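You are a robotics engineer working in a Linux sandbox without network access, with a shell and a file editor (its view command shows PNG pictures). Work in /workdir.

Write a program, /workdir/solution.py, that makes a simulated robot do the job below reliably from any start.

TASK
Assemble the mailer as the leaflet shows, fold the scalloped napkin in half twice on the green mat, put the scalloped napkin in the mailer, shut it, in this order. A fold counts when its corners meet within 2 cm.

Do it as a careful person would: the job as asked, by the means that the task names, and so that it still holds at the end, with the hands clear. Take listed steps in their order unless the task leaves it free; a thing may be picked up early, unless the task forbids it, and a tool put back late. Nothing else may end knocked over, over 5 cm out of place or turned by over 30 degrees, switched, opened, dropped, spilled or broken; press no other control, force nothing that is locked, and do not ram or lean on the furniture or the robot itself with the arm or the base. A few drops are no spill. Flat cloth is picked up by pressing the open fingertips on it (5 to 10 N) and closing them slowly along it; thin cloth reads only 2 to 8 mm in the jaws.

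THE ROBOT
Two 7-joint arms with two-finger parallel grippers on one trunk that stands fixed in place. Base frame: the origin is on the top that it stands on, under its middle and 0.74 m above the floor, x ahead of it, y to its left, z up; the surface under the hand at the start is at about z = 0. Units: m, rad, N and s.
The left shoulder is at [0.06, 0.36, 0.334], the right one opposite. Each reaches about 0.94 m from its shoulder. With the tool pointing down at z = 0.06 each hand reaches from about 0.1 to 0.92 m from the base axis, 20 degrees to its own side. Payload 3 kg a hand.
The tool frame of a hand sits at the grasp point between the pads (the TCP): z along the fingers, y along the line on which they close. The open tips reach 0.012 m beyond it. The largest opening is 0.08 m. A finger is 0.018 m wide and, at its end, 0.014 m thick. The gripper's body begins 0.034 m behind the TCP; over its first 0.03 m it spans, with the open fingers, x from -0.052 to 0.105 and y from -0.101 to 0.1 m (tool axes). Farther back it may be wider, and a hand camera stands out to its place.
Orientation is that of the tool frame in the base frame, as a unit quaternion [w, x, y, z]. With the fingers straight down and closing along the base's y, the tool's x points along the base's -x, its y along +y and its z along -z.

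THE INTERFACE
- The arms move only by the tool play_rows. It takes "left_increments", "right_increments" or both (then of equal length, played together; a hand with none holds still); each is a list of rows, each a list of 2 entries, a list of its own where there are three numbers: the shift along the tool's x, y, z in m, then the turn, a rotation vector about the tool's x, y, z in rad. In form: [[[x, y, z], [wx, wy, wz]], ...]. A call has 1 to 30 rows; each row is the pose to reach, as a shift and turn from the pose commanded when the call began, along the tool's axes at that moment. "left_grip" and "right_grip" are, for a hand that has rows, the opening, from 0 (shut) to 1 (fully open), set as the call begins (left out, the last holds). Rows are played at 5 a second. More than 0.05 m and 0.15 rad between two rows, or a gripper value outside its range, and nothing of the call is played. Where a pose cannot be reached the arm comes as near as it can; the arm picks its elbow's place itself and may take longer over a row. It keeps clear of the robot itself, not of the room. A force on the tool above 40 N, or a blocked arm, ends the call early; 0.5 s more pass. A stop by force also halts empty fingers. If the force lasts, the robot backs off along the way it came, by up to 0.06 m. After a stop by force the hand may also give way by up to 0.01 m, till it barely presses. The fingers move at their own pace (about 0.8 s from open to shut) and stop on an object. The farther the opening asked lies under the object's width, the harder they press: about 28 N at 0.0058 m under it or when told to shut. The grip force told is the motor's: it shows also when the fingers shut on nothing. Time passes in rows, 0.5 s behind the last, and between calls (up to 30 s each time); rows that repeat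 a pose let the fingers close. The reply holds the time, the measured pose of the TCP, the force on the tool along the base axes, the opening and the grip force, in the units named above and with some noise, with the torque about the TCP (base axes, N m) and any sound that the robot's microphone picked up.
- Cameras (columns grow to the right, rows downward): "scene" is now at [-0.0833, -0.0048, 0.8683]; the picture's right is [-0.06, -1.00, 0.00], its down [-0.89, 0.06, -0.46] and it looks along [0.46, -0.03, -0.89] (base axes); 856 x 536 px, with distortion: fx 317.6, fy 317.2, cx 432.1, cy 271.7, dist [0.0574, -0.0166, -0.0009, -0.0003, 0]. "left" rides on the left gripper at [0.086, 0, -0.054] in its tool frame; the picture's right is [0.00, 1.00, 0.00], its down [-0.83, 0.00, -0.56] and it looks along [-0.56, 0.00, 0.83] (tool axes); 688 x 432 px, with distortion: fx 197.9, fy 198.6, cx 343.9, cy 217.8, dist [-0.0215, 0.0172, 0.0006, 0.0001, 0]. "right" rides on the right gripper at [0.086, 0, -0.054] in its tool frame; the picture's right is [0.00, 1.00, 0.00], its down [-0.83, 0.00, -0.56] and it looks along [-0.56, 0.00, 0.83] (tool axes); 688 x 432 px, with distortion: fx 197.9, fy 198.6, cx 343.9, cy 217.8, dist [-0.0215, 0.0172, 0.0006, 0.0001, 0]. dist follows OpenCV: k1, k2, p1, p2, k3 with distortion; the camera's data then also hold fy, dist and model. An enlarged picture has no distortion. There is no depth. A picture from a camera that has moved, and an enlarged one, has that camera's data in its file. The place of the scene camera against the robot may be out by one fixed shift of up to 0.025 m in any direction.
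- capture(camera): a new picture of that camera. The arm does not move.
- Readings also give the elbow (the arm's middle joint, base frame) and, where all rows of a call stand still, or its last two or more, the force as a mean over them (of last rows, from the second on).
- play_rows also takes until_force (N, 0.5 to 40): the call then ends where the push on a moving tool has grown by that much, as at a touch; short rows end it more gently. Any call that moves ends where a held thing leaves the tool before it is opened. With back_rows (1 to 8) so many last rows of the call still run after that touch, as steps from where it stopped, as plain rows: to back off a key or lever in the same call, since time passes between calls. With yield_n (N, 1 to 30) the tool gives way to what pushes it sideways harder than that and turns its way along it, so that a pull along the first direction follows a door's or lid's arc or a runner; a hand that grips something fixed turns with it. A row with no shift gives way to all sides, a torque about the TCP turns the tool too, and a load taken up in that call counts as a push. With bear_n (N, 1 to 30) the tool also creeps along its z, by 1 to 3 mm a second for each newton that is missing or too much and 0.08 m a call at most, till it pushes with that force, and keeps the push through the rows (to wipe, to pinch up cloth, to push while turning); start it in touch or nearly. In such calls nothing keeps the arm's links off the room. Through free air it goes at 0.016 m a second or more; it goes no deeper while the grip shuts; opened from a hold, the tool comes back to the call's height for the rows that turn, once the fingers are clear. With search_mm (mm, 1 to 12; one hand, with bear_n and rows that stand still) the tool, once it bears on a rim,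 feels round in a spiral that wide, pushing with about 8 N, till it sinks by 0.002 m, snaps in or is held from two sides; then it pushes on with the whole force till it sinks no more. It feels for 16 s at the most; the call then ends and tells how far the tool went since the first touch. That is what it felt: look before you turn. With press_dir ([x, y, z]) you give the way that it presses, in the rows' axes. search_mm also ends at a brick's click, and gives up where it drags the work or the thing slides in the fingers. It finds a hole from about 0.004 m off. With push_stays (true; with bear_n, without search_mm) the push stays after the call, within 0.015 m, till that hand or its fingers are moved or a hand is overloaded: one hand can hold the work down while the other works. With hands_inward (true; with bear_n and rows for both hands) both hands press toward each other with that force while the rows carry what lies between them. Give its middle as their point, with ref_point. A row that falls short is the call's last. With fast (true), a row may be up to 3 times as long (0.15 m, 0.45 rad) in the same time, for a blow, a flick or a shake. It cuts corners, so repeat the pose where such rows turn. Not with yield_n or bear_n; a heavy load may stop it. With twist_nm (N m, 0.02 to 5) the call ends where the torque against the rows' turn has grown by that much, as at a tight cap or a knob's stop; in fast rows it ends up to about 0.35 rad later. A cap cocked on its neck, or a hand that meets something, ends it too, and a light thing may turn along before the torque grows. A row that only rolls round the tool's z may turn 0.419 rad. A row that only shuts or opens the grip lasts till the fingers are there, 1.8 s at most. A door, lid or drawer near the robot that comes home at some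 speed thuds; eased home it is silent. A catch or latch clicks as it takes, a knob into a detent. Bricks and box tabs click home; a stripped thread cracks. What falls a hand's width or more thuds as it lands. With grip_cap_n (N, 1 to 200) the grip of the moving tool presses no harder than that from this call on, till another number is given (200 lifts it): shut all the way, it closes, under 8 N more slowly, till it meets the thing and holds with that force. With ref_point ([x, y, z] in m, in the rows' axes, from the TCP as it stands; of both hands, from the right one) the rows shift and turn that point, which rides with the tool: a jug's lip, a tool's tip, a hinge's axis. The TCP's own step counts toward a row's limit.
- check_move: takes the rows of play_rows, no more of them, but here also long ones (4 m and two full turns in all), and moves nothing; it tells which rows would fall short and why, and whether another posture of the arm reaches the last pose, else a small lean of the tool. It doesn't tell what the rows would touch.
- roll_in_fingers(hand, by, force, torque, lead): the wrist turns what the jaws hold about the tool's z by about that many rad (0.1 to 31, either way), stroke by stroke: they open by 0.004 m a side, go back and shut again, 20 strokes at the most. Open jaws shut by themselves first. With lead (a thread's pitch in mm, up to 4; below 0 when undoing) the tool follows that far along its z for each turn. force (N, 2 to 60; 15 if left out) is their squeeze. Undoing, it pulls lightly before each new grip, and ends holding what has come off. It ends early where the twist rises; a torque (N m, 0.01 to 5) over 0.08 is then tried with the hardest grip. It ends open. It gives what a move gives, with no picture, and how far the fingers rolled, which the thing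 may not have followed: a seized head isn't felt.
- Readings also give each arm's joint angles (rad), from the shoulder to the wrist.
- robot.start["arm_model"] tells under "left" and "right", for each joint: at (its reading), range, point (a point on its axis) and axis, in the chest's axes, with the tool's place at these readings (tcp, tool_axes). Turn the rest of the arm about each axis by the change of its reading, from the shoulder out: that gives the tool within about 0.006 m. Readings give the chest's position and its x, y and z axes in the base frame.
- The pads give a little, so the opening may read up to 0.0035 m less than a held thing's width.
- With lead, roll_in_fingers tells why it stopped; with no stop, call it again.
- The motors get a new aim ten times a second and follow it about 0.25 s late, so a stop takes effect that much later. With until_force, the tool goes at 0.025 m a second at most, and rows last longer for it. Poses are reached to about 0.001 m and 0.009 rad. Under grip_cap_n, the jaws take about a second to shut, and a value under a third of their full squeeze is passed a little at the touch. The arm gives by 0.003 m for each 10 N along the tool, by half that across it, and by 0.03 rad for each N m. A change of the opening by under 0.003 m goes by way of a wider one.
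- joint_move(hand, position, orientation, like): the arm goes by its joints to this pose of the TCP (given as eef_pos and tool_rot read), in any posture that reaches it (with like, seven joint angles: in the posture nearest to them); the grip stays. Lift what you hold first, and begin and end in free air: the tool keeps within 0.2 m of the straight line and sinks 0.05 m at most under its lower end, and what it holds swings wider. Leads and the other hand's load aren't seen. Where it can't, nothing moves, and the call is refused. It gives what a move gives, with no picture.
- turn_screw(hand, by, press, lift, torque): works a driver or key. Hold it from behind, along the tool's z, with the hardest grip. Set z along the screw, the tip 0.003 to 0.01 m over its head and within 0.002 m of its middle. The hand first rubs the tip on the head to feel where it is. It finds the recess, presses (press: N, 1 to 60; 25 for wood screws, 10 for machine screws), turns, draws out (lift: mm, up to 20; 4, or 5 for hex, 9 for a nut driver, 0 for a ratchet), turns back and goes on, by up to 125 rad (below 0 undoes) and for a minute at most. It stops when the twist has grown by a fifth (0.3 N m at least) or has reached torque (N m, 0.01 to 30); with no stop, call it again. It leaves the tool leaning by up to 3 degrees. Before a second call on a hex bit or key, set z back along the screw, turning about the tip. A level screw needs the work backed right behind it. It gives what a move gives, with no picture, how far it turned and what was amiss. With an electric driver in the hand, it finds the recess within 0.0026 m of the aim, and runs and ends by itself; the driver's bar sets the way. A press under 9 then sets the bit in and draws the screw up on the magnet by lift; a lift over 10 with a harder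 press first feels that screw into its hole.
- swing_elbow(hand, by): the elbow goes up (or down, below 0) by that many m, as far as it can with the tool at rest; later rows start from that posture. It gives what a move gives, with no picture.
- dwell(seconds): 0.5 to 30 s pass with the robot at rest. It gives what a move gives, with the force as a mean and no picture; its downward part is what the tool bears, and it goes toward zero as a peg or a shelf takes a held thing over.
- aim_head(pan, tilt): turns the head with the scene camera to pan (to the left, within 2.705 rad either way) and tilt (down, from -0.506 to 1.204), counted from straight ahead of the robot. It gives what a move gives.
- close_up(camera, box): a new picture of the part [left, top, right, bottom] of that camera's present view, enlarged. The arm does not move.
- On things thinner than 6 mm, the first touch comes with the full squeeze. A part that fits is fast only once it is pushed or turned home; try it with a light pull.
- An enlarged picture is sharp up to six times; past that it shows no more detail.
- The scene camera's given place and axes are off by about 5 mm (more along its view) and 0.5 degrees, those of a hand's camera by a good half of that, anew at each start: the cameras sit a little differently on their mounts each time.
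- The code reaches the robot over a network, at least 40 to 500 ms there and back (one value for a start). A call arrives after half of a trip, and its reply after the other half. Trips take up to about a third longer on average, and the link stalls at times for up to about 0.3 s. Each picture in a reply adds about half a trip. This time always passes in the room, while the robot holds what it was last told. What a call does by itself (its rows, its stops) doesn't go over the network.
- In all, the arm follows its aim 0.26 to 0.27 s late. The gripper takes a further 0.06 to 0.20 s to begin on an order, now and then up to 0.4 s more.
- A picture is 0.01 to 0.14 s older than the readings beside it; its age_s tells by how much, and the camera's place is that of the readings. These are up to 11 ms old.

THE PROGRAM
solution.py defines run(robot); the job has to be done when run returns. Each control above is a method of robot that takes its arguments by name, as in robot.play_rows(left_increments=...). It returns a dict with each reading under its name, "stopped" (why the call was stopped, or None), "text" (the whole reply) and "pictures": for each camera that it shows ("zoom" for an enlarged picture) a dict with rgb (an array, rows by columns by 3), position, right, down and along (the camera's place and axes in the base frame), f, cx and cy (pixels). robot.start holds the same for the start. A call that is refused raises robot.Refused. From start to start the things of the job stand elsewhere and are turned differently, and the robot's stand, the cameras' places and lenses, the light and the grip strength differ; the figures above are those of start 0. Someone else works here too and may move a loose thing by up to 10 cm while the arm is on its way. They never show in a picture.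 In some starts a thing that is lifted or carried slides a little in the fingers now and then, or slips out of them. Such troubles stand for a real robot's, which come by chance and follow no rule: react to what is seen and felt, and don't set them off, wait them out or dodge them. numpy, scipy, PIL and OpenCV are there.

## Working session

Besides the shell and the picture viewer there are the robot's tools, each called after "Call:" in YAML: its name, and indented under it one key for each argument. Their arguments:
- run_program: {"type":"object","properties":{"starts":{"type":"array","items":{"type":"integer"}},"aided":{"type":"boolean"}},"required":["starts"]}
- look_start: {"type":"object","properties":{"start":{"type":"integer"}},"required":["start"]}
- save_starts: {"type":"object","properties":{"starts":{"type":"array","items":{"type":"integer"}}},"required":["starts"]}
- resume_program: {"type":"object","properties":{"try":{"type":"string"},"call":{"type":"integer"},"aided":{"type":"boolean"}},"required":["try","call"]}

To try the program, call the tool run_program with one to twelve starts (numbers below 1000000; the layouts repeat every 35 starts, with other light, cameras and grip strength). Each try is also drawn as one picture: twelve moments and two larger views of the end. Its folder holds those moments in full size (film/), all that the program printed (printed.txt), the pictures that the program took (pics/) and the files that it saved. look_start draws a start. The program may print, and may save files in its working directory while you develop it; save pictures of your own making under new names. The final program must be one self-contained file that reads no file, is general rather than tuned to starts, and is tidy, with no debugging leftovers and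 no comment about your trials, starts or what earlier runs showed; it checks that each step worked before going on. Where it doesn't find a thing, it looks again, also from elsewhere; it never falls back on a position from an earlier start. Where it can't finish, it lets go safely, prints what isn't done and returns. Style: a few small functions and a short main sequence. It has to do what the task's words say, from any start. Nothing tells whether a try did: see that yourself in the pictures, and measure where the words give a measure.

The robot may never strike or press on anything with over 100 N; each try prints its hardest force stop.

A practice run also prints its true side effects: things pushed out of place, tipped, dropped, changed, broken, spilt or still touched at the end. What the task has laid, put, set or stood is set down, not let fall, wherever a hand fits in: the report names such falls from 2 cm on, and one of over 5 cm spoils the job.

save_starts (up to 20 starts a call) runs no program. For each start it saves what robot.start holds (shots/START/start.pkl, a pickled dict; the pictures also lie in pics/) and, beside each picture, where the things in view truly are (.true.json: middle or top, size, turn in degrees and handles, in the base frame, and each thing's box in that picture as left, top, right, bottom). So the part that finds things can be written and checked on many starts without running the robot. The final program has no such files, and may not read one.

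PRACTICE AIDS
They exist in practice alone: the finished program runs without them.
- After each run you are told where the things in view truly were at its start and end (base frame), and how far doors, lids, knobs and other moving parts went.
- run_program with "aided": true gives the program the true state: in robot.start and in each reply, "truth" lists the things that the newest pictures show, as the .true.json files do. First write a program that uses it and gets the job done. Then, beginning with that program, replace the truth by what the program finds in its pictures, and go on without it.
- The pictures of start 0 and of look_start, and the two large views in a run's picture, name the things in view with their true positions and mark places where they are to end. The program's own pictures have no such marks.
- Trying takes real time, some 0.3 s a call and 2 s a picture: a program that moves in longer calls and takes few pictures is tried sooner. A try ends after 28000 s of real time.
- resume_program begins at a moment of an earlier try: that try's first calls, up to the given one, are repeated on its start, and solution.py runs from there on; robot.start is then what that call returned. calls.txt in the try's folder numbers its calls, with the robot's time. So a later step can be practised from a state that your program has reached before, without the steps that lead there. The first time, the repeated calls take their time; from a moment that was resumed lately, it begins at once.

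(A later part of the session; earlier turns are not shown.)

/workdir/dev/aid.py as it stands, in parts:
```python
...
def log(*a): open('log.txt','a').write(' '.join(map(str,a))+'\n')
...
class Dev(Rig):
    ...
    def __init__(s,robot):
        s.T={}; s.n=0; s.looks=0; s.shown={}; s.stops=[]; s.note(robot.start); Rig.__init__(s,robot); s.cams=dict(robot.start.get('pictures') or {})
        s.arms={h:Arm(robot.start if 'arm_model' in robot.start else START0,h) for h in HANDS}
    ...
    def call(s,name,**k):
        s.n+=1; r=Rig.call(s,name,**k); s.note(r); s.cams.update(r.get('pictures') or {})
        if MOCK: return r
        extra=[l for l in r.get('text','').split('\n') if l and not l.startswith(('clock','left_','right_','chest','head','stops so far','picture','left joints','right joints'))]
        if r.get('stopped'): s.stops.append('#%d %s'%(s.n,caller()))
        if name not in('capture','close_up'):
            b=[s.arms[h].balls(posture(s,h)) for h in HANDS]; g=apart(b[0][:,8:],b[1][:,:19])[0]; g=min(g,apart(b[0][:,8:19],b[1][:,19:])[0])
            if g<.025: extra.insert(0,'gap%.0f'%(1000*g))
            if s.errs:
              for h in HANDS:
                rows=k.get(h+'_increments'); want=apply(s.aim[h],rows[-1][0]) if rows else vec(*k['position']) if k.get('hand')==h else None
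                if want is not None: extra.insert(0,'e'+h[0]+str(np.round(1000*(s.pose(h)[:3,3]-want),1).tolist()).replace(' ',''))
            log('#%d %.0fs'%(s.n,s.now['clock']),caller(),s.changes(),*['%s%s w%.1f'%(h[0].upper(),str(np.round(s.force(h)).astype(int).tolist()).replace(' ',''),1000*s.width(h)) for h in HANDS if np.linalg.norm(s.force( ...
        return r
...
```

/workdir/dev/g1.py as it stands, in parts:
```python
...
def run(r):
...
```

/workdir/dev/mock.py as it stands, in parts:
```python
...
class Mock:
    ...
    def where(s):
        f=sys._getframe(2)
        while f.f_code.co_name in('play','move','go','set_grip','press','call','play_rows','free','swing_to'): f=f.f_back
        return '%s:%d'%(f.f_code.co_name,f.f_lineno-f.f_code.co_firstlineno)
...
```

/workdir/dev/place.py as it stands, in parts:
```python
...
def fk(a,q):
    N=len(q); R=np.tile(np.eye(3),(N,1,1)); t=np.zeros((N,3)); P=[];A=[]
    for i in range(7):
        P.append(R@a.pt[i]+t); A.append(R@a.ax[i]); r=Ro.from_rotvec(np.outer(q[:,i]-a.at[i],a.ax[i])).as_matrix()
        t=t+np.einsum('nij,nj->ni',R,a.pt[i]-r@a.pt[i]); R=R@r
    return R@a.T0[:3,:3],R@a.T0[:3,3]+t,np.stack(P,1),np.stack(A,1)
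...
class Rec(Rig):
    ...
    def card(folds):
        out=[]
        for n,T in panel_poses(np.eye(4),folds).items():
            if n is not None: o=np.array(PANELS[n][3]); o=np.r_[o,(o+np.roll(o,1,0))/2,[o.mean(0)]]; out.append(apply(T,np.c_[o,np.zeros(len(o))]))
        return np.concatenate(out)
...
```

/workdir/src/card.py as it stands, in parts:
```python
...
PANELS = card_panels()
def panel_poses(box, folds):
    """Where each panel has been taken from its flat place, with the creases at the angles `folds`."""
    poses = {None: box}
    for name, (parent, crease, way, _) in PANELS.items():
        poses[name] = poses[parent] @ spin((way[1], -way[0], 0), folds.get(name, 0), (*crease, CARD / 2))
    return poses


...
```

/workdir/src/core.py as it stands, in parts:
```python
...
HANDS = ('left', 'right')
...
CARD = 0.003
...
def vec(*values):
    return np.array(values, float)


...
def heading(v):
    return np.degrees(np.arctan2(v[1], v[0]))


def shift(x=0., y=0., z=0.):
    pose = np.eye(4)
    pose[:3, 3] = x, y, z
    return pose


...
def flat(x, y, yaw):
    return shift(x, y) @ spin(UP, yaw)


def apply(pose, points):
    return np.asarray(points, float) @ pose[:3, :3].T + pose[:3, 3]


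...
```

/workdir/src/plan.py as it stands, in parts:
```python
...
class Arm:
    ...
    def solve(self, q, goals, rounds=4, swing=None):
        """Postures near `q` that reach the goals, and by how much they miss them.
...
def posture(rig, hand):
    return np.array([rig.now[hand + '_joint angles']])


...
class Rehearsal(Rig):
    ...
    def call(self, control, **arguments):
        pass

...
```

```bash
cd /workdir; cat dev/m.py; grep -n "def project" -A32 dev/lib.py | head -70; python3 - <<'E'
import pickle,glob,numpy as np
for f in sorted(glob.glob('runs/062_start12/look*.pkl')):
    d=pickle.load(open(f,'rb')); print(f[-7:-4],d['where'],d['step'],d['holder'],np.round(d['now']['left_eef_pos'],2),np.round(d['now']['right_eef_pos'],2),d['truth'][0][:2,3].round(2))
print({k:(v if k!='rgb' else v.shape) for k,v in d['pics']['scene'].items()})
print(len(glob.glob('runs/06[23]_start*/look*.pkl')))
E
```

```text
import sys,glob,re,os
from PIL import Image,ImageDraw
# m.py [rNN[_start]] cols width pattern... -> /tmp/a.png
a=sys.argv[1:]
runs=sorted(glob.glob('/workdir/runs/*'),key=lambda d:int(os.path.basename(d).split('_')[0]))
ds=runs[-1:]
if a[0].startswith('r'):
    n,*st=a[0][1:].split('_'); ds=[r for r in runs if int(os.path.basename(r).split('_')[0])==int(n) and (not st or r.split('start')[-1] in st)]; a=a[1:]
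cols,w=int(a[0]),int(a[1]); fs=[]
for d in ds:
  for p in a[2:]:
    p,*sl=p.split('@'); f=sorted(glob.glob(f'{d}/{p}' if '/' in p or p.endswith('.png') else f'{d}/pics/*{p}*.png'))
    fs+=eval('f[%s]'%sl[0]) if sl else f
ims=[Image.open(f).convert('RGB') for f in fs]
ims=[i.resize((w,int(i.height*w/i.width)),Image.LANCZOS) for i in ims]
h=max(i.height for i in ims); W=Image.new('RGB',(cols*w,h*((len(ims)+cols-1)//cols)))
for k,(i,f) in enumerate(zip(ims,fs)):
    i=i.point(lambda v:255*(v/255)**0.75); ImageDraw.Draw(i).text((3,3),f.split('start')[-1].split('/')[0]+' '+os.path.basename(f),fill=(255,255,0)); W.paste(i,((k%cols)*w,(k//cols)*h))
W.save('/tmp/a.png'); print(ds[0],len(fs))
89:def project(cam,P):
90-    P=np.atleast_2d(P)-np.array(cam['position']); z=P@np.array(cam['along'])
91-    x=P@np.array(cam['right'])/z; y=P@np.array(cam['down'])/z
92-    if 'dist' in cam:
93-        k1,k2,p1,p2,k3=cam['dist']; r=x*x+y*y; g=1+r*(k1+r*(k2+r*k3))
94-        x,y=x*g+2*p1*x*y+p2*(r+2*x*x),y*g+p1*(r+2*y*y)+2*p2*x*y
95-    return np.c_[cam['cx']+cam['f']*x,cam['cy']+cam.get('fy',cam['f'])*y]
96-def loadpic(path):
97-    import json
98-    c=json.load(open(path[:-4]+'.json')); c={k:(np.array(v) if isinstance(v,list) else v) for k,v in c.items()}
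99-    c['rgb']=cv2.imread(path)[:,:,::-1].copy(); return c
100-def ortho(cam,o,ex,ey,xr,yr,res):
101-    xs=np.arange(xr[0],xr[1],res); ys=np.arange(yr[1],yr[0],-res); X,Y=np.meshgrid(xs,ys)
102-    P=np.array(o)+X.reshape(-1,1)*ex+Y.reshape(-1,1)*ey
103-    u=project(cam,P).astype(np.float32).reshape(*X.shape,2)
104-    return cv2.remap(cam['rgb'],u[...,0],u[...,1],cv2.INTER_CUBIC)
001 survey  None [0.52 0.19 0.39] [ 0.44 -0.27  0.34] [ 0.41 -0.25]
002 survey  None [0.52 0.19 0.39] [ 0.41 -0.28  0.23] [ 0.41 -0.25]
003 survey  None [0.52 0.19 0.39] [ 0.4  -0.28  0.23] [ 0.41 -0.25]
004 survey  None [ 0.4  -0.28  0.23] [ 0.52 -0.48  0.55] [ 0.41 -0.25]
005 survey  None [ 0.4  -0.28  0.23] [ 0.52 -0.48  0.55] [ 0.41 -0.25]
006 approach raise_front_wall None [0.33 0.15 0.21] [ 0.4  -0.29  0.14] [ 0.41 -0.25]
007 achieve raise_front_wall None [ 0.42 -0.11  0.14] [ 0.4  -0.3   0.14] [ 0.41 -0.26]
008 approach raise_front_wall None [ 0.42 -0.11  0.14] [ 0.4  -0.3   0.14] [ 0.41 -0.26]
009 achieve raise_front_wall None [ 0.42 -0.12  0.14] [ 0.4  -0.3   0.14] [ 0.42 -0.27]
010 approach raise_front_wall None [ 0.42 -0.12  0.14] [ 0.41 -0.31  0.14] [ 0.42 -0.27]
011 achieve raise_front_wall None [ 0.44 -0.13  0.06] [ 0.41 -0.31  0.08] [ 0.41 -0.27]
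012 approach raise_back_wall None [ 0.5  -0.18  0.14] [ 0.33 -0.37  0.31] [ 0.41 -0.27]
013 move_box raise_back_wall ('left', -1) [ 0.47 -0.16  0.04] [ 0.33 -0.37  0.31] [ 0.44 -0.27]
014 achieve raise_back_wall ('left', -1) [ 0.47 -0.15  0.04] [ 0.39 -0.43  0.14] [ 0.44 -0.26]
015 approach crease_back_wall None [ 0.34 -0.2   0.14] [ 0.39 -0.43  0.14] [ 0.44 -0.28]
016 move_box crease_back_wall ('left', 1) [ 0.4  -0.05  0.04] [ 0.52 -0.37  0.31] [ 0.46 -0.15]
017 approach crease_back_wall None [ 0.28 -0.12  0.14] [ 0.52 -0.37  0.31] [ 0.45 -0.16]
018 achieve crease_back_wall None [ 0.28 -0.13  0.08] [ 0.42 -0.36  0.22] [ 0.45 -0.16]
019 approach fold_ears None [0.38 0.46 0.31] [ 0.4  -0.05  0.14] [ 0.45 -0.16]
020 move_box fold_ears ('right', 1) [0.38 0.46 0.31] [ 0.39 -0.28  0.03] [ 0.49 -0.23]
021 approach fold_ears None [ 0.41 -0.15  0.14] [ 0.38 -0.29  0.08] [ 0.5  -0.23]
022 achieve fold_ears ('left', -1) [ 0.42 -0.15  0.03] [ 0.52 -0.38  0.1 ] [ 0.5  -0.23]
023 move_box fold_ears ('left', -1) [ 0.37 -0.28  0.03] [ 0.52 -0.37  0.31] [ 0.46 -0.35]
024 approach fold_ears None [0.33 0.15 0.21] [ 0.37 -0.42  0.14] [ 0.47 -0.35]
025 achieve fold_ears ('right', 1) [ 0.51 -0.2   0.1 ] [ 0.38 -0.42  0.03] [ 0.47 -0.35]
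026 move_box close_side ('right', 1) [0.33 0.15 0.21] [ 0.36 -0.37  0.03] [ 0.46 -0.32]
027 achieve close_side ('right', 1) [ 0.43 -0.22  0.09] [ 0.36 -0.37  0.03] [ 0.46 -0.32]
028 move_box close_side ('right', 1) [0.33 0.15 0.21] [ 0.36 -0.28  0.03] [ 0.46 -0.23]
029 approach close_side None [ 0.38 -0.14  0.14] [ 0.42 -0.37  0.31] [ 0.46 -0.23]
030 achieve close_side ('left', -1) [ 0.38 -0.15  0.03] [ 0.4  -0.31  0.09] [ 0.46 -0.23]
031 move_box fold_wing ('left', -1) [ 0.4  -0.16  0.03] [ 0.42 -0.37  0.31] [ 0.49 -0.23]
032 achieve fold_wing ('left', -1) [ 0.4  -0.16  0.03] [ 0.54 -0.34  0.23] [ 0.49 -0.23]
033 move_box fold_wing ('left', -1) [ 0.57 -0.18  0.03] [ 0.33 -0.37  0.31] [ 0.46 -0.2 ]
034 approach fold_wing None [ 0.47 -0.08  0.14] [ 0.33 -0.37  0.31] [ 0.46 -0.2 ]
035 achieve fold_wing ('left', 1) [ 0.47 -0.09  0.03] [ 0.52 -0.31  0.23] [ 0.46 -0.2 ]
036 achieve fold_tuck ('left', 1) [ 0.47 -0.09  0.03] [ 0.48 -0.26  0.26] [ 0.46 -0.2 ]
037 approach pack None [ 0.58 -0.17  0.14] [ 0.33 -0.37  0.31] [ 0.46 -0.2 ]
038 move_box pack ('left', -1) [ 0.47 -0.12  0.03] [ 0.33 -0.37  0.31] [ 0.49 -0.23]
039 fold_and_pack pack None [0.38 0.46 0.31] [ 0.33 -0.37  0.31] [ 0.49 -0.23]
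040 fold_and_pack pack None [0.38 0.46 0.31] [ 0.42 -0.24  0.14] [ 0.49 -0.23]
041 approach shut_lid None [ 0.46 -0.12  0.14] [ 0.42 -0.37  0.31] [ 0.49 -0.23]
042 move_box shut_lid ('left', -1) [ 0.27 -0.12  0.04] [ 0.42 -0.37  0.31] [ 0.37 -0.17]
043 approach shut_lid None [ 0.44 -0.02  0.18] [ 0.42 -0.37  0.31] [ 0.37 -0.17]
044 shut_lid shut_lid None [ 0.39 -0.03  0.18] [ 0.44 -0.3   0.18] [ 0.37 -0.17]
045 achieve shut_lid None [ 0.28 -0.2   0.13] [ 0.49 -0.18  0.04] [ 0.37 -0.17]
046 run pack None [0.38 0.46 0.31] [ 0.42 -0.37  0.31] [ 0.37 -0.17]
{'position': array([-0.083 , -0.0086,  0.8688]), 'right': array([-0.1117, -0.9937,  0.    ]), 'down': array([-0.8787,  0.0988, -0.467 ]), 'along': array([ 0.4641, -0.0522, -0.8842]), 'f': 1560.0, 'cx': 239.9, 'cy': 296.5, 'age_s': 0.041, 'rgb': (95142,)}
547
```

```bash
cd /workdir; cat > dev/vl.py <<'E'
"""vision dev helpers"""
import pickle,glob,sys,cv2,numpy as np
def load(run,n):
    d=pickle.load(open('/workdir/runs/%s/look%03d.pkl'%(run if 'start' in run else run.replace('_','_start'),n),'rb'))
    for p in d['pics'].values(): p['rgb']=cv2.imdecode(p['rgb'],1)
    return d
def sheet(ims,cols,w,h=None,path='/tmp/a.png'):
    h=h or int(w*.63); W=np.zeros((h*((len(ims)+cols-1)//cols),w*cols,3),np.uint8)
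    for k,(im,label) in enumerate(ims):
        s=min(w/im.shape[1],h/im.shape[0]); im=cv2.resize(im,None,fx=s,fy=s,interpolation=cv2.INTER_AREA)[:h,:w].copy()
        if im.ndim==2: im=np.dstack([im]*3)
        cv2.putText(im,str(label),(3,12),0,.42,(255,255,0),1); W[k//cols*h:k//cols*h+im.shape[0],k%cols*w:k%cols*w+im.shape[1]]=im
    cv2.imwrite(path,W[...,::-1])
E
python3 - <<'E'
import sys; sys.path.insert(0,'dev')
from vl import *
ims=[]
for n in (2,6,11,14,18,22):
    d=load('062_12',n); ims+=[(d['pics'][c]['rgb'],'%d %s'%(n,c)) for c in('scene','left','right')]
sheet(ims,3,500,300)
E
```

```text
(no output)
```

View /tmp/a.png

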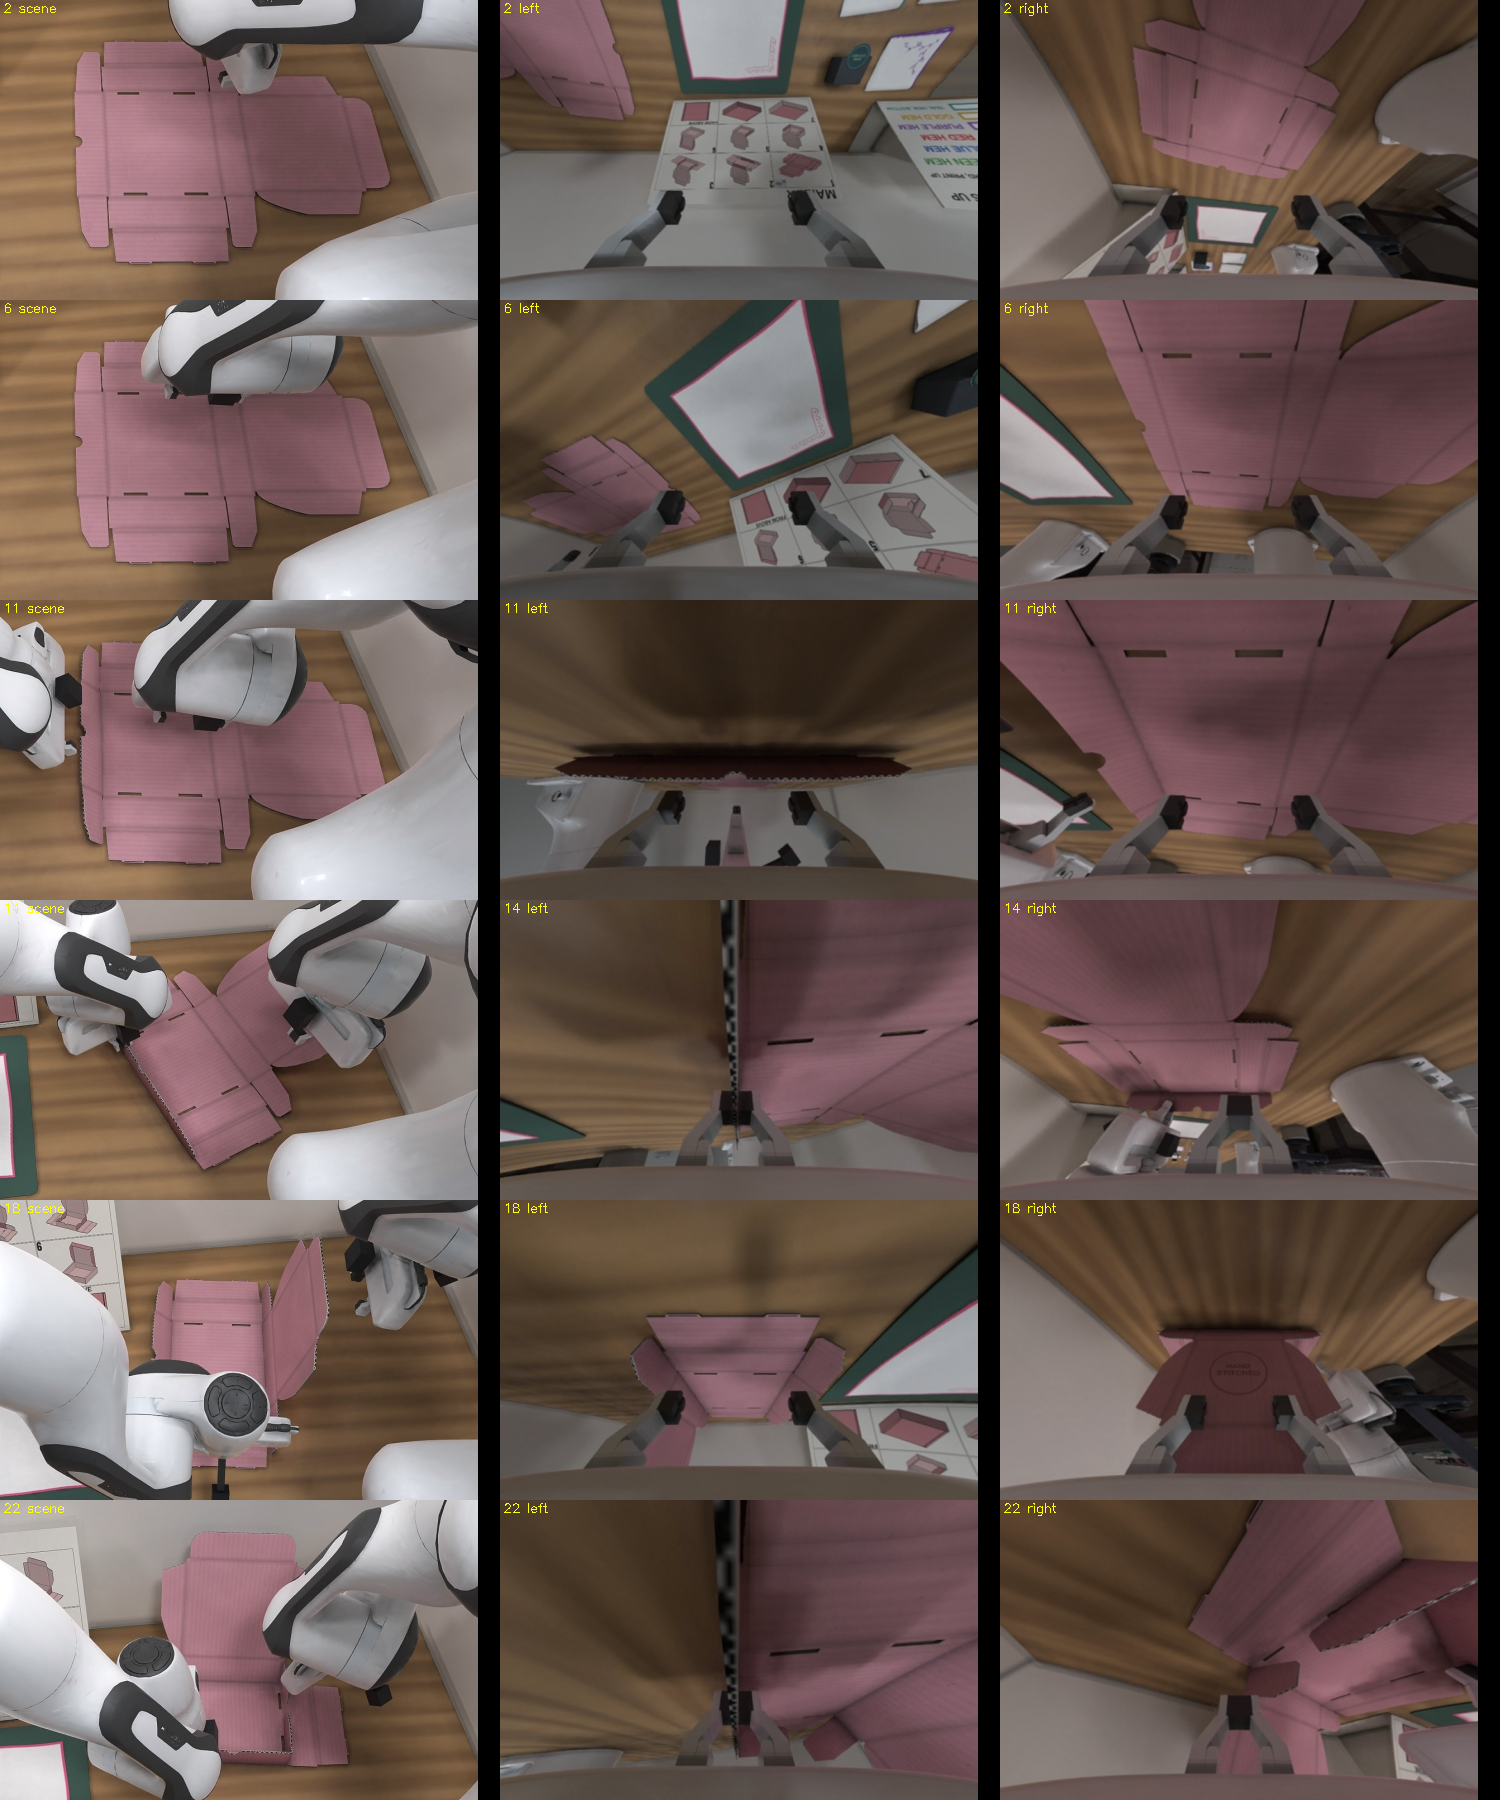

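```bash
cd /workdir; cat > src/see.py <<'E'


# ---------------------------------------------------------------- seeing the mailer

NAMES = list(PANELS)
SLOTS = [[(x * u, y * v) for u, v in ((.089, .028), (.094, .028), (.094, .063), (.089, .063))]
         for x in (1, -1) for y in (1, -1)]


def panel_map():
    """Which panel lies at each millimetre of the flat blank; -1 where there is no card."""
    found = np.full((500, 420), -1, np.int32)
    for index, outline in [*enumerate(panel[3] for panel in PANELS.values()), *[(-1, slot) for slot in SLOTS]]:
        cv2.fillPoly(found, [np.int32(16 * (1000 * np.array(outline) + (210, 145)))], index, shift=4)
    return found


PANEL_MAP = panel_map()


def cast(eye, rays, poses, names=NAMES):
    """The first of the panels `names` that each ray meets: how far along, which panel, and if on its inside."""
    depth, panel, inside = np.full(len(rays), np.inf), np.full(len(rays), -1), np.zeros(len(rays), bool)
    for name in names:
        start, way = (eye - poses[name][:3, 3]) @ poses[name][:3, :3], rays @ poses[name][:3, :3]
        far = (np.clip(start[2], 0, CARD) - start[2]) / (way[:, 2] + 1e-9)
        u, v = (np.clip(1000 * (start[i] + far * way[:, i]) + at, 0, end).astype(int)
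                for i, at, end in ((0, 210.5, 419), (1, 145.5, 499)))
        met = (PANEL_MAP[v, u] == NAMES.index(name)) & (far > 0) & (far < depth)
        depth[met], panel[met], inside[met] = far[met], NAMES.index(name), start[2] > 0
    return depth, panel, inside
E
cat >> dev/vl.py <<'E'
def sources(*names):
    g={}
    exec(''.join(open('/workdir/src/%s.py'%n).read() for n in names or ('core','card','plan','box','napkin','see','main')),g); return g
E
cat > /tmp/q.py <<'E'
import sys; sys.path.insert(0,'dev')
from vl import *
globals().update(sources())
from scipy import ndimage
out=[]
for f in sorted(glob.glob('runs/06[23]_start*/look*.pkl')):
    run,n=f.split('/')[1],int(f[-7:-4])
    if n%3: continue
    d=load(run,n); box,fo=d['truth']; poses=panel_poses(box,{**d['guess'][1],**fo})
    for c,p in d['pics'].items():
        H,W=p['rgb'].shape[:2]; v,u=np.mgrid[2:H:5,2:W:5]; px=np.c_[u.ravel(),v.ravel()].astype('f4')
        K=np.array([[p['f'],0,p['cx']],[0,p.get('fy',p['f']),p['cy']],[0,0,1]])
        xy=cv2.undistortPoints(px[:,None],K,np.array(p.get('dist',[0]*5),float))[:,0]
        rays=np.c_[xy,np.ones(len(xy))]@np.array([p['right'],p['down'],p['along']]); eye=np.array(p['position'])
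        dep,pan,ins=cast(eye,rays,poses); lab=np.where(pan<0,0,np.where(ins,1,2)).reshape(u.shape)
        t=-eye[2]/rays[:,2]; G=eye+t[:,None]*rays; tab=((t>0)&(G[:,0]>.15)&(G[:,0]<.62)&(G[:,1]<d['mat'][1]-.18)&(G[:,1]>d['mat'][1]-.75)).reshape(u.shape)
        lab[(lab==0)&~tab]=3
        k=9 if c=='scene' else 5
        ok=ndimage.maximum_filter(lab,k)==ndimage.minimum_filter(lab,k)
        if c!='scene': ok&=v<.6*H
        rgb=cv2.blur(p['rgb'].astype('f4'),(3,3))[v,u]
        i=np.flatnonzero(ok.ravel())[::7]; out.append(np.c_[rgb.reshape(-1,3)[i],lab.ravel()[i],np.full(len(i),int(run.split('start')[1])),np.full(len(i),('scene','left','right').index(c))])
A=np.concatenate(out); np.save('/tmp/col.npy',A); print(A.shape)
L=np.log(A[:,:3]+4); a,b=L[:,0]-L[:,1],L[:,2]-L[:,1]
ims=[]
for lab in range(4):
    m=A[:,3]==lab; h=np.histogram2d(-b[m],a[m],bins=(330,400),range=((-.45,1.2),(-.6,1.4)))[0]; im=cv2.applyColorMap(np.uint8(255*np.log1p(h)/np.log1p(h.max())),cv2.COLORMAP_INFERNO)[...,::-1].copy()
    for x in np.arange(-.5,1.4,.25): cv2.line(im,(int((x+.6)*200),0),(int((x+.6)*200),330),(60,60,60) if x else (255,255,255))
    for y in np.arange(-.25,1.2,.25): cv2.line(im,(0,int((y+.45)*200)),(400,int((y+.45)*200)),(60,60,60) if y else (255,255,255))
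    ims.append((im,('table','inside','outside','other')[lab]))
sheet(ims,2,600,495)
for st in np.unique(A[:,4]):
    print(int(st),end=' ')
    for c in range(3):
        for lab in range(3):
            m=(A[:,3]==lab)&(A[:,4]==st)&(A[:,5]==c)&(a>.17)
            print('(%.2f %.2f)'%(np.median(a[m]),np.median(b[m])) if m.sum()>20 else '     -     ',end='')
        print(' | ',end='')
    print()
E
time python3 /tmp/q.py
```

```text
(615404, 6)
0 (0.28 -0.33)(0.36 0.06)     -      | (0.30 -0.31)(0.38 0.07)(0.59 -0.08) | (0.27 -0.33)(0.36 0.05)(0.48 0.00) | 
2 (0.32 -0.35)(0.38 0.07)     -      | (0.27 -0.30)(0.32 0.09)(0.57 -0.08) | (0.27 -0.30)(0.34 0.09)     -      | 
4 (0.20 -0.27)(0.28 0.11)     -      | (0.21 -0.28)(0.28 0.10)     -      | (0.24 -0.32)(0.32 0.07)(0.43 0.05) | 
6 (0.25 -0.32)(0.32 0.07)     -      | (0.25 -0.28)(0.33 0.11)(0.39 0.10) | (0.28 -0.29)(0.36 0.10)     -      | 
8 (0.19 -0.24)(0.27 0.17)(0.29 0.17) | (0.23 -0.26)(0.32 0.13)(0.41 0.09) | (0.18 -0.23)(0.26 0.16)(0.34 0.15) | 
9 (0.26 -0.31)(0.34 0.08)     -      | (0.26 -0.27)(0.34 0.11)     -      | (0.24 -0.28)(0.32 0.12)(0.45 0.09) | 
12 (0.26 -0.32)(0.34 0.07)(0.37 0.08) | (0.23 -0.31)(0.31 0.08)(0.37 0.08) | (0.28 -0.32)(0.37 0.07)(0.49 0.04) | 
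13 (0.30 -0.38)(0.38 0.01)     -      | (0.32 -0.40)(0.40 -0.01)(0.65 -0.21) | (0.31 -0.32)(0.39 0.04)     -      | 
14 (0.28 -0.36)(0.36 0.03)     -      | (0.35 -0.39)(0.44 -0.01)     -      | (0.33 -0.38)(0.42 -0.01)     -      | 
20 (0.30 -0.35)(0.37 0.05)     -      | (0.35 -0.33)(0.43 0.08)     -      | (0.32 -0.33)(0.40 0.06)(0.55 0.02) | 
22 (0.30 -0.31)(0.38 0.09)(0.41 0.10) | (0.24 -0.27)(0.33 0.11)(0.40 0.10) | (0.24 -0.25)(0.33 0.11)(0.42 0.10) | 
24 (0.29 -0.35)(0.37 0.05)(0.40 0.06) | (0.26 -0.34)(0.34 0.05)(0.38 0.05) | (0.23 -0.31)(0.32 0.06)(0.46 0.05) | 
33 (0.26 -0.36)(0.33 0.04)     -      | (0.38 -0.43)(0.46 -0.03)     -      | (0.29 -0.33)(0.36 0.05)     -      | 
real	0m6.476s
user	0m5.802s
sys	0m0.519s
```

View /tmp/a.png

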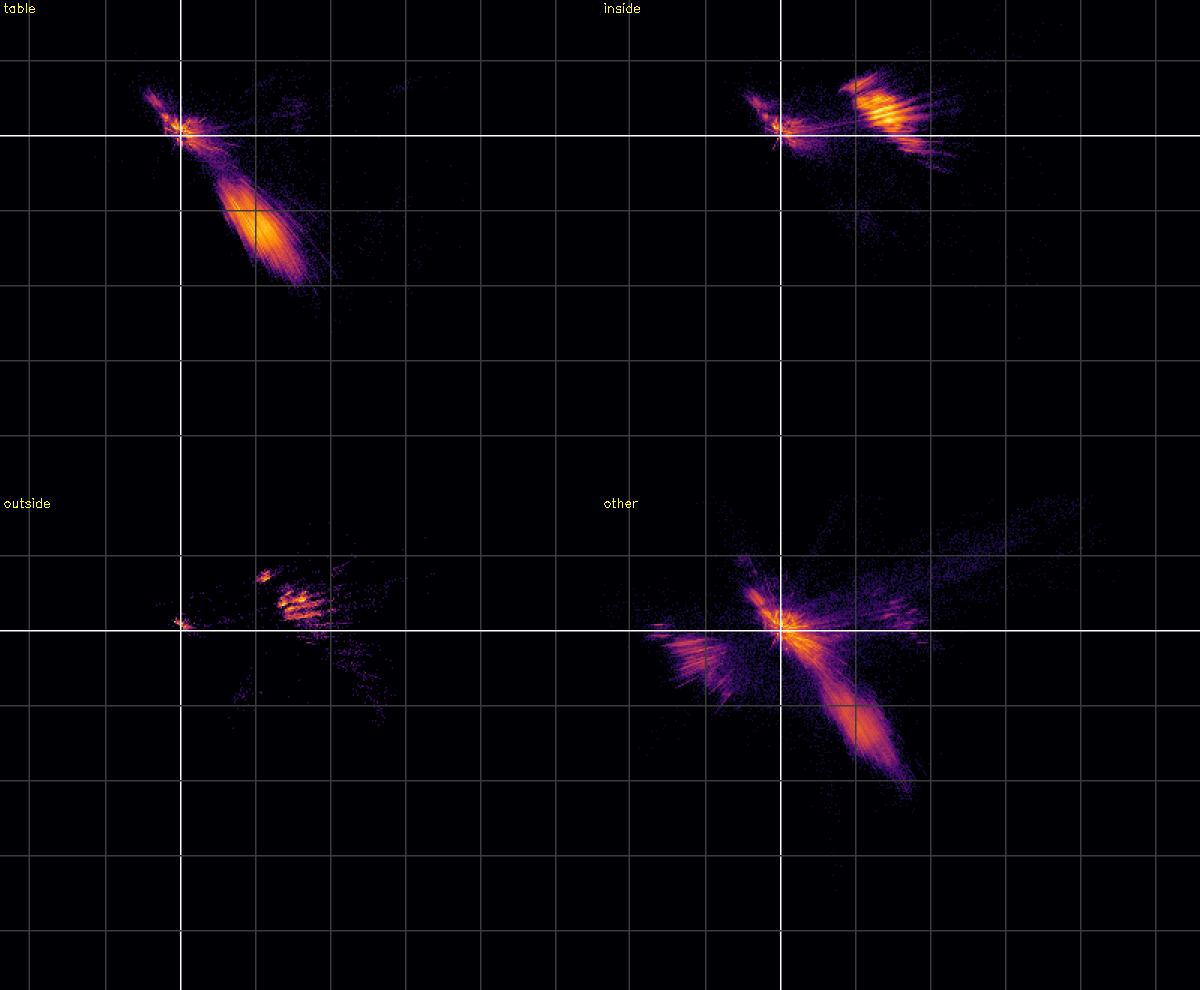

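```bash
cd /workdir; cat > src/see.py <<'E'


# ---------------------------------------------------------------- pictures

CAMERAS = ('scene',) + HANDS


def camera_doubt():
    """How sure each camera's given shift and turn are, as an information matrix."""
    return np.diag(np.repeat([0.015, 0.009, 0.003, 0.005, 0.003, 0.005], 3) ** -2.)


def nudge(twist):
    pose = shift(*twist[:3])
    pose[:3, :3] = Rotation.from_rotvec(twist[3:]).as_matrix()
    return pose


class View:
    """A picture without distortion, and what it tells of card (1), no card (-1) or an arm in the way (0)."""

    def __init__(self, rig, camera, picture):
        self.rig, self.index = rig, CAMERAS.index(camera)
        self.f, self.middle = picture['f'], vec(picture['cx'], picture['cy'])
        self.mount = shift(*picture['position'])
        self.mount[:3, :3] = Rotation.from_matrix(np.c_[picture['right'], picture['down'], picture['along']]).as_matrix()
        rgb = np.float32(picture['rgb'])
        if 'dist' in picture:
            lens = [np.array([[self.f, 0, picture['cx']], [0, fy, picture['cy']], [0, 0, 1]])
                    for fy in (picture['fy'], self.f)]
            rgb = cv2.undistort(rgb, lens[0], vec(*picture['dist']), None, lens[1])
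        self.rgb, self.size = cv2.GaussianBlur(rgb, (0, 0), 0.7), vec(*rgb.shape[1::-1])
        red, green, blue = np.moveaxis(np.log(self.rgb + 4), 2, 0)
        self.pink, self.light = red - 1.8 * green + 0.8 * blue, green
        self.free = self.clear_of_arms() & (rgb.sum(2) > 0)
        self.wood = (red - blue > 0.32) & (self.pink < 0.15)
        card = np.clip((self.pink - 0.2) / 0.1, -1, 1)
        self.card = np.where(self.free | self.wood, card, np.maximum(card, 0))

    @property
    def pose(self):
        return self.mount @ nudge(self.rig.skew[self.index])

    def project(self, points):
        """Pixels and depths of points."""
        pose = self.pose
        local = (points - pose[:3, 3]) @ pose[:3, :3]
        return self.middle + self.f * local[..., :2] / np.maximum(local[..., 2:], 1e-3), local[..., 2]

    def rays(self, pixels):
        return np.c_[(pixels - self.middle) / self.f, np.ones(len(pixels))] @ self.pose[:3, :3].T

    def grid(self, step):
        return np.mgrid[step / 2:self.size[1]:step, step / 2:self.size[0]:step][::-1].transpose(1, 2, 0)

    def sample(self, image, pixels):
        return cv2.remap(np.float32(image), np.float32(pixels), None, cv2.INTER_LINEAR)

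    def clear_of_arms(self):
        grid = self.grid(8)
        rays = self.rays(grid.reshape(-1, 2))
        balls = np.concatenate([self.rig.arms[hand].balls(posture(self.rig, hand))[0, :8 if i == self.index else None]
                                for i, hand in enumerate(HANDS, 1)])
        to_balls = balls[:, :3] - self.pose[:3, 3]
        along = np.maximum(0, rays @ to_balls.T) / np.linalg.norm(rays, axis=1, keepdims=True)
        free = ((to_balls ** 2).sum(1) - along ** 2 > (balls[:, 3] + 0.03) ** 2).all(1).reshape(grid.shape[:2])
        if self.index:
            free &= grid[..., 1] < 0.58 * self.size[1]
        return cv2.resize(np.uint8(free), np.int32(self.size), interpolation=cv2.INTER_NEAREST) > 0


def take_view(rig, camera, points=None):
    """A new picture; that of the scene camera is enlarged round `points`, if they are given."""
    if points is None:
        picture = rig.call('capture', camera=camera)['pictures'][camera]
    else:
        wide = rig.overview
        local = (points - wide['position']) @ np.c_[wide['right'], wide['down'], wide['along']]
        lens = np.array([[wide['f'], 0, wide['cx']], [0, wide['fy'], wide['cy']], [0, 0, 1]])
        pixels = cv2.projectPoints(local, np.zeros(3), np.zeros(3), lens, vec(*wide['dist']))[0][:, 0]
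        box = np.clip(np.r_[pixels.min(0) - 22, pixels.max(0) + 22], 0, 2 * wide['rgb'].shape[1::-1])
        picture = rig.call('close_up', camera=camera, box=np.int32(box).tolist())['pictures']['zoom']
    return View(rig, camera, picture)


# ---------------------------------------------------------------- seeing the mailer

NAMES = list(PANELS)
SLOTS = [[(x * u, y * v) for u, v in ((.089, .028), (.094, .028), (.094, .063), (.089, .063))]
         for x in (1, -1) for y in (1, -1)]
OUTLINES = [*enumerate(panel[3] for panel in PANELS.values()), *[(-1, slot) for slot in SLOTS]]


def panel_map():
    """Which panel lies at each millimetre of the flat blank; -1 where there is no card."""
    found = np.full((500, 420), -1, np.int32)
    for index, outline in OUTLINES:
        cv2.fillPoly(found, [np.int32(16 * (1000 * np.array(outline) + (210, 145)))], index, shift=4)
    return found


def rim_points():
    """Points along the rims of all panels, the way out of the card at each, and its panel."""
    rows = []
    for index, outline in OUTLINES:
        outline = np.array(outline)
        for a, b in zip(outline, np.roll(outline, -1, 0)):
            count = int(np.linalg.norm(b - a) / 0.009)
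            out = (b - a)[::-1] * (1, -1) / np.linalg.norm(b - a)
            out *= np.sign(out @ (a - outline.mean(0))) * (1 if index >= 0 else -1)
            rows += [(*a + (b - a) * (k + 0.5) / count, *out, max(index, 0)) for k in range(count)]
    rows = np.array(rows)
    return rows[:, :2], rows[:, 2:4], rows[:, 4].astype(int)


def carried_by(crease):
    """The panels that turn with a crease."""
    return [crease] + [name for child in NAMES if PANELS[child][0] == crease for name in carried_by(child)]


PANEL_MAP = panel_map()
RIM, RIM_OUT, RIM_PANEL = rim_points()
TURNS_WITH = np.array([[name in carried_by(crease) for crease in NAMES[1:]] for name in NAMES])


def cast(eye, rays, poses, names=NAMES):
    """How far along each ray the first of the panels `names` lies."""
    depth = np.full(len(rays), np.inf)
    for name in names:
        start, way = (eye - poses[name][:3, 3]) @ poses[name][:3, :3], rays @ poses[name][:3, :3]
        far = (np.clip(start[2], 0, CARD) - start[2]) / (way[:, 2] + 1e-9)
        u, v = (np.clip(1000 * (start[i] + far * way[:, i]) + at, 0, end).astype(int)
                for i, at, end in ((0, 210.5, 419), (1, 145.5, 499)))
        met = (PANEL_MAP[v, u] == NAMES.index(name)) & (far > 0) & (far < depth)
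        depth[met] = far[met]
    return depth


def find_edges(view, poses, reach, names=NAMES):
    """Look across the visible rims of the card, up to `reach` either way, for their edges in the picture.

    Returns for each rim point its place, its panel, the slope of its pixel offset against that place,
    the offset found (nan for none), whether it stands against other card, and the size of a pixel there.
    """
    chosen = np.isin(RIM_PANEL, [NAMES.index(name) for name in names])
    panel, frames, eye = RIM_PANEL[chosen], np.array([poses[name] for name in NAMES])[RIM_PANEL[chosen]], view.pose[:3, 3]
    face = CARD * (((eye - frames[:, :3, 3]) * frames[:, :3, 2]).sum(1) > 0)
    points, outward, onward = (np.einsum('nij,nj->ni', frames[:, :3], np.c_[flat_part, face * w, np.full(len(face), w)])
                               for flat_part, w in ((RIM[chosen], 1), (RIM_OUT[chosen], 0), (RIM_OUT[chosen, ::-1] * (1, -1), 0)))
    pixels, depth = view.project(points)
    normal = (view.project(points + 1e-4 * onward)[0] - pixels)[:, ::-1] * (1, -1)
    normal *= np.sign((normal * (view.project(points + 1e-4 * outward)[0] - pixels)).sum(1))[:, None]
    normal /= np.linalg.norm(normal, axis=1, keepdims=True) + 1e-12
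    pixel = depth / view.f
    probe = np.maximum(3, 0.0025 / np.maximum(pixel, 1e-5))[:, None] * normal
    inner, rim, outer = cast(eye, view.rays(np.concatenate([pixels - probe, pixels, pixels + probe])), poses).reshape(3, -1)
    step = np.maximum(1, reach / 6 / np.maximum(pixel, 1e-5))
    good = ((depth > 0.03) & (rim > depth - 0.004) & (inner < 9) & (outer > depth + 0.012)
            & (abs(pixels - view.size / 2) < view.size / 2 - 10 * step[:, None]).all(1))
    points, panel, pixels, normal, pixel, step, against = (
        some[good] for some in (points, panel, pixels, normal, pixel, step, outer < 9))
    if not len(points):
        return points, panel, points, pixel, against, pixel
    across = pixels[:, None] + (step[:, None] * np.arange(-9, 10))[..., None] * normal[:, None]
    card, pink, light, free = (view.sample(image, across) for image in (view.card, view.pink, view.light, view.free))

    def drop(profile):
        return (profile[:, :-6] + profile[:, 1:-5] - profile[:, 5:-1] - profile[:, 6:]) / 2
    inside = np.minimum(card[:, :-6], card[:, 1:-5])
    beyond = np.maximum(card[:, 5:-1], card[:, 6:])
    linear = pink * np.exp(light)
    sharp = (linear[:, 2:-4] - linear[:, 4:-2]) / (linear[:, 1:-5].clip(1) + 1)
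    strength = np.where(against[:, None],
                        (inside > 0) * (free[:, 6:] + card[:, 6:] > 0.9) * np.minimum(1.5, 3 * abs(light[:, 2:-4] - light[:, 4:-2]) + 1.5 * abs(sharp)),
                        np.minimum(inside, -beyond).clip(0, 0.6) + 0.5 * sharp.clip(0, 1))
    best = np.argmax(strength - 0.02 * abs(np.arange(-6, 7)), 1)
    rows = np.arange(len(best))
    window = linear[rows[:, None], best[:, None] + np.arange(7)]
    share = (window[:, 1:6] - window[:, 6:]) / (window[:, :1] - window[:, 6:]).clip(1)
    offset = step * (best - 6 + ~against * (share.clip(-0.1, 1.1).sum(1) - 2.5))
    offset[strength[rows, best] < np.where(against, 0.45, 0.6)] = np.nan
    axes = view.pose[:3, :3]
    slope = np.c_[normal, -(normal * (pixels - view.middle)).sum(1) / view.f] @ axes.T / pixel[:, None]
    seen = np.isfinite(offset) | (card[:, 6:13] != 0).all(1)
    return tuple(some[seen] for some in (points, panel, slope, offset, against, pixel))


def fit_edges(rig, views, box, folds, reaches=(0.008, 0.005, 0.003, 0.003), learn=False):
    """Bring the mailer's pose, its creases and the cameras' errors to agree with the edges in the views.

    Returns the pose, the creases, the doubt that is left in both, and the share of rim points that were found.
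    """
    count = len(NAMES) - 1
    skew, angles, state = rig.skew, vec(*[folds[name] for name in NAMES[1:]]), np.zeros(24 + count)
    prior = np.zeros((24 + count,) * 2)
    prior[:-18, :-18] = np.diag(np.r_[.02, .02, .0004, .004, .004, .1, [0.012 if abs(a) < 4 else 0.08 for a in angles]] ** -2.)
    prior[-18:, -18:] = rig.sure
    for reach in reaches:
        now = box @ nudge(state[:6])
        poses = panel_poses(now, dict(zip(NAMES[1:], angles + np.degrees(state[6:-18]))))
        hinges = np.array([(apply(poses[name], (*PANELS[name][1], CARD / 2)),
                            poses[name][:3, :2] @ (PANELS[name][2][1], -PANELS[name][2][0])) for name in NAMES[1:]])
        slopes, offsets, noise, weights, found = [], [], [], [], []
        for view in views:
            points, panel, slope, offset, against, pixel = find_edges(view, poses, reach)
            cameras = np.zeros((len(points), 3, 6))
            cameras[:, view.index] = -np.c_[slope @ view.pose[:3, :3],
                                            np.cross(points - view.pose[:3, 3], slope) @ view.pose[:3, :3]]
            turning = np.einsum('nki,ni->nk', np.cross(hinges[:, 1], points[:, None] - hinges[:, 0]), slope)
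            slopes.append(np.c_[slope @ now[:3, :3], np.cross(points - now[:3, 3], slope) @ now[:3, :3],
                                turning * TURNS_WITH[panel], cameras.reshape(-1, 18)])
            offsets.append(offset)
            noise.append(np.hypot(0.5, np.where(against, 0.0018, 0.0006) / pixel))
            weights.append(np.full(len(points), 1 / (2 + np.isfinite(offset).sum() / 40)))
            found.append(~against)
        slopes, offsets, noise, weights, found = map(np.concatenate, (slopes, offsets, noise, weights, found))
        weights[np.isnan(offsets)] = 0
        offsets, change = np.nan_to_num(offsets), np.zeros(len(state))
        for scale in np.linspace(reach / 0.001, 1.5, 4):
            misfit = (offsets - slopes @ change) / noise
            weight = weights / noise ** 2 / (1 + (misfit / scale) ** 2) ** 2
            sure = prior + (slopes.T * weight) @ slopes
            change = np.linalg.solve(sure, slopes.T @ (weight * offsets) - prior @ state)
        state += change
        rig.skew = skew + state[-18:].reshape(3, 6)
    share = ((weights > 0) & (abs(misfit) < 3))[found].sum() / (found.sum() + 5)
    doubt = np.linalg.inv(sure)
    if learn and share > 0.75:
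        rig.sure = np.linalg.inv(doubt[-18:, -18:])
    else:
        rig.skew = skew
    now = box @ nudge(state[:6])
    spread = np.sqrt(np.diag(doubt))
    return (flat(*now[:2, 3], heading(now[:, 0])), dict(zip(NAMES[1:], angles + np.degrees(state[6:-18]))),
            {'base': np.linalg.norm(spread[[0, 1, 5]] * (1, 1, 0.15)), **dict(zip(NAMES[1:], np.degrees(spread[6:-18])))}, share)
E
cat >> dev/vl.py <<'E'
class Stub: pass
def rig_for(g,d,rig=None):
    if rig is None:
        rig=Stub(); rig.arms={h:g['Arm'](d['arm'],h) for h in('left','right')}; rig.skew=np.zeros((3,6)); rig.sure=g['camera_doubt']()
    rig.now=d['now']; rig.mat=d['mat']; rig.holder=d['holder']; return rig
def draw(g,view,box,folds,reach=.003):
    im=np.uint8(255*(view.rgb/255).clip(0,1)**.75); im[~view.free]=im[~view.free]//4*3+np.uint8([0,0,50])
    P,pan,sl,off,ag,px=g['find_edges'](view,g['panel_poses'](box,folds),reach); u=view.project(P)[0]
    for p,o,a in zip(u,off,ag): cv2.circle(im,np.int32(p*8),12,(255,0,0) if np.isnan(o) else (255,255,0) if abs(o)>2 else (0,200,255) if a else (0,255,0),-1,cv2.LINE_AA,3)
    return im
E
cat > /tmp/q.py <<'E'
import sys,time; sys.path.insert(0,'dev')
from vl import *
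g=sources(); globals().update(g); np.set_printoptions(precision=1,suppress=True,linewidth=200)
ims=[]
for run in ('062_12','062_8'):
  rig=None
  for n in range(1,7):
    d=load(run,n); rig=rig_for(g,d,rig); t=time.time(); views=[View(rig,c,p) for c,p in d['pics'].items()]; t1=time.time()
    box,fo=d['truth']; fo={**d['guess'][1],**fo}
    b,f,doubt,share=fit_edges(rig,views,box,fo,(.025,.015,.008,.005,.003,.003) if n==1 else (.005,.003,.003),True)
    e=np.linalg.inv(box)@b; print(n,e[:2,3]*1000,'%.2f'%heading(e[:,0]),'doubt %.1f share %.2f'%(1000*doubt['base'],share),(rig.skew*1000).ravel(),'%.2f %.2f'%(t1-t,time.time()-t1))
    if n in(3,): ims+=[(draw(g,v,b,f),n) for v in views if v.index<2 or 1]
sheet([ims[i] for i in(0,2,3,5)],2,760,600)
E
python3 /tmp/q.py
```

```text
1 [ 0.1 -2.1] -0.12 doubt 3.8 share 0.85 [10.1 -1.5  4.4  2.2  3.4  2.1 -0.5  1.9  0.8 -1.8  2.3 -2.2  0.9 -3.5  1.4  4.6  0.7  0.2] 0.08 0.06
2 [-1.1  0.2] -0.10 doubt 0.9 share 0.77 [11.9 -1.9  5.2  2.8  4.   1.9 -2.6  2.5  0.8 -1.7  2.7 -2.8 -0.9 -2.8  2.3  4.7 -0.6 -0.2] 0.07 0.03
3 [-0.8  0.3] -0.06 doubt 0.7 share 0.80 [12.7 -1.8  5.   2.5  3.3  1.7 -3.1  2.5  0.7 -0.9  3.4 -2.5 -0.7 -2.6  2.1  5.2 -0.3 -0.5] 0.06 0.03
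4 [-0.9  0.3] -0.14 doubt 0.7 share 0.78 [10.3 -2.6  5.6  1.7  5.7  0.4 -0.9  2.8  1.2  1.6  2.  -5.  -0.3 -2.5  2.1  5.2 -1.  -1.4] 0.05 0.02
5 [-0.  -0.8] -0.11 doubt 0.6 share 0.76 [10.7 -3.5  5.3  0.6  4.5  1.5  1.2  2.6  0.9  2.8  1.5 -6.6 -1.4 -2.2  2.5  7.   1.8  0.8] 0.04 0.02
6 [-0.4 -0.4] -0.10 doubt 0.5 share 0.82 [ 9.9 -3.1  5.5  1.1  5.3  1.4  1.3  2.3  0.6  1.3  1.3 -6.5 -1.6 -2.1  2.2  6.9  1.9  1.1] 0.04 0.02
1 [ 1.4 -0.6] -0.10 doubt 3.9 share 0.75 [0. 0. 0. 0. 0. 0. 0. 0. 0. 0. 0. 0. 0. 0. 0. 0. 0. 0.] 0.04 0.05
2 [ 1.4 -1.3] -0.06 doubt 3.8 share 0.63 [0. 0. 0. 0. 0. 0. 0. 0. 0. 0. 0. 0. 0. 0. 0. 0. 0. 0.] 0.04 0.03
3 [2.1 0.5] -0.11 doubt 3.8 share 0.74 [0. 0. 0. 0. 0. 0. 0. 0. 0. 0. 0. 0. 0. 0. 0. 0. 0. 0.] 0.05 0.02
4 [-0.4 -1.2] -0.16 doubt 3.7 share 0.75 [0. 0. 0. 0. 0. 0. 0. 0. 0. 0. 0. 0. 0. 0. 0. 0. 0. 0.] 0.05 0.03
5 [-1.1 -1.1] -0.20 doubt 3.7 share 0.74 [0. 0. 0. 0. 0. 0. 0. 0. 0. 0. 0. 0. 0. 0. 0. 0. 0. 0.] 0.05 0.03
6 [ 0.7 -1. ] -0.13 doubt 3.6 share 0.78 [19.7  8.4  0.1  2.2 10.8  1.5  1.7  2.8 -1.6 -2.1 -0.2 -1.8  2.6 -1.4  0.2  1.3  4.3  1.1] 0.05 0.03
```

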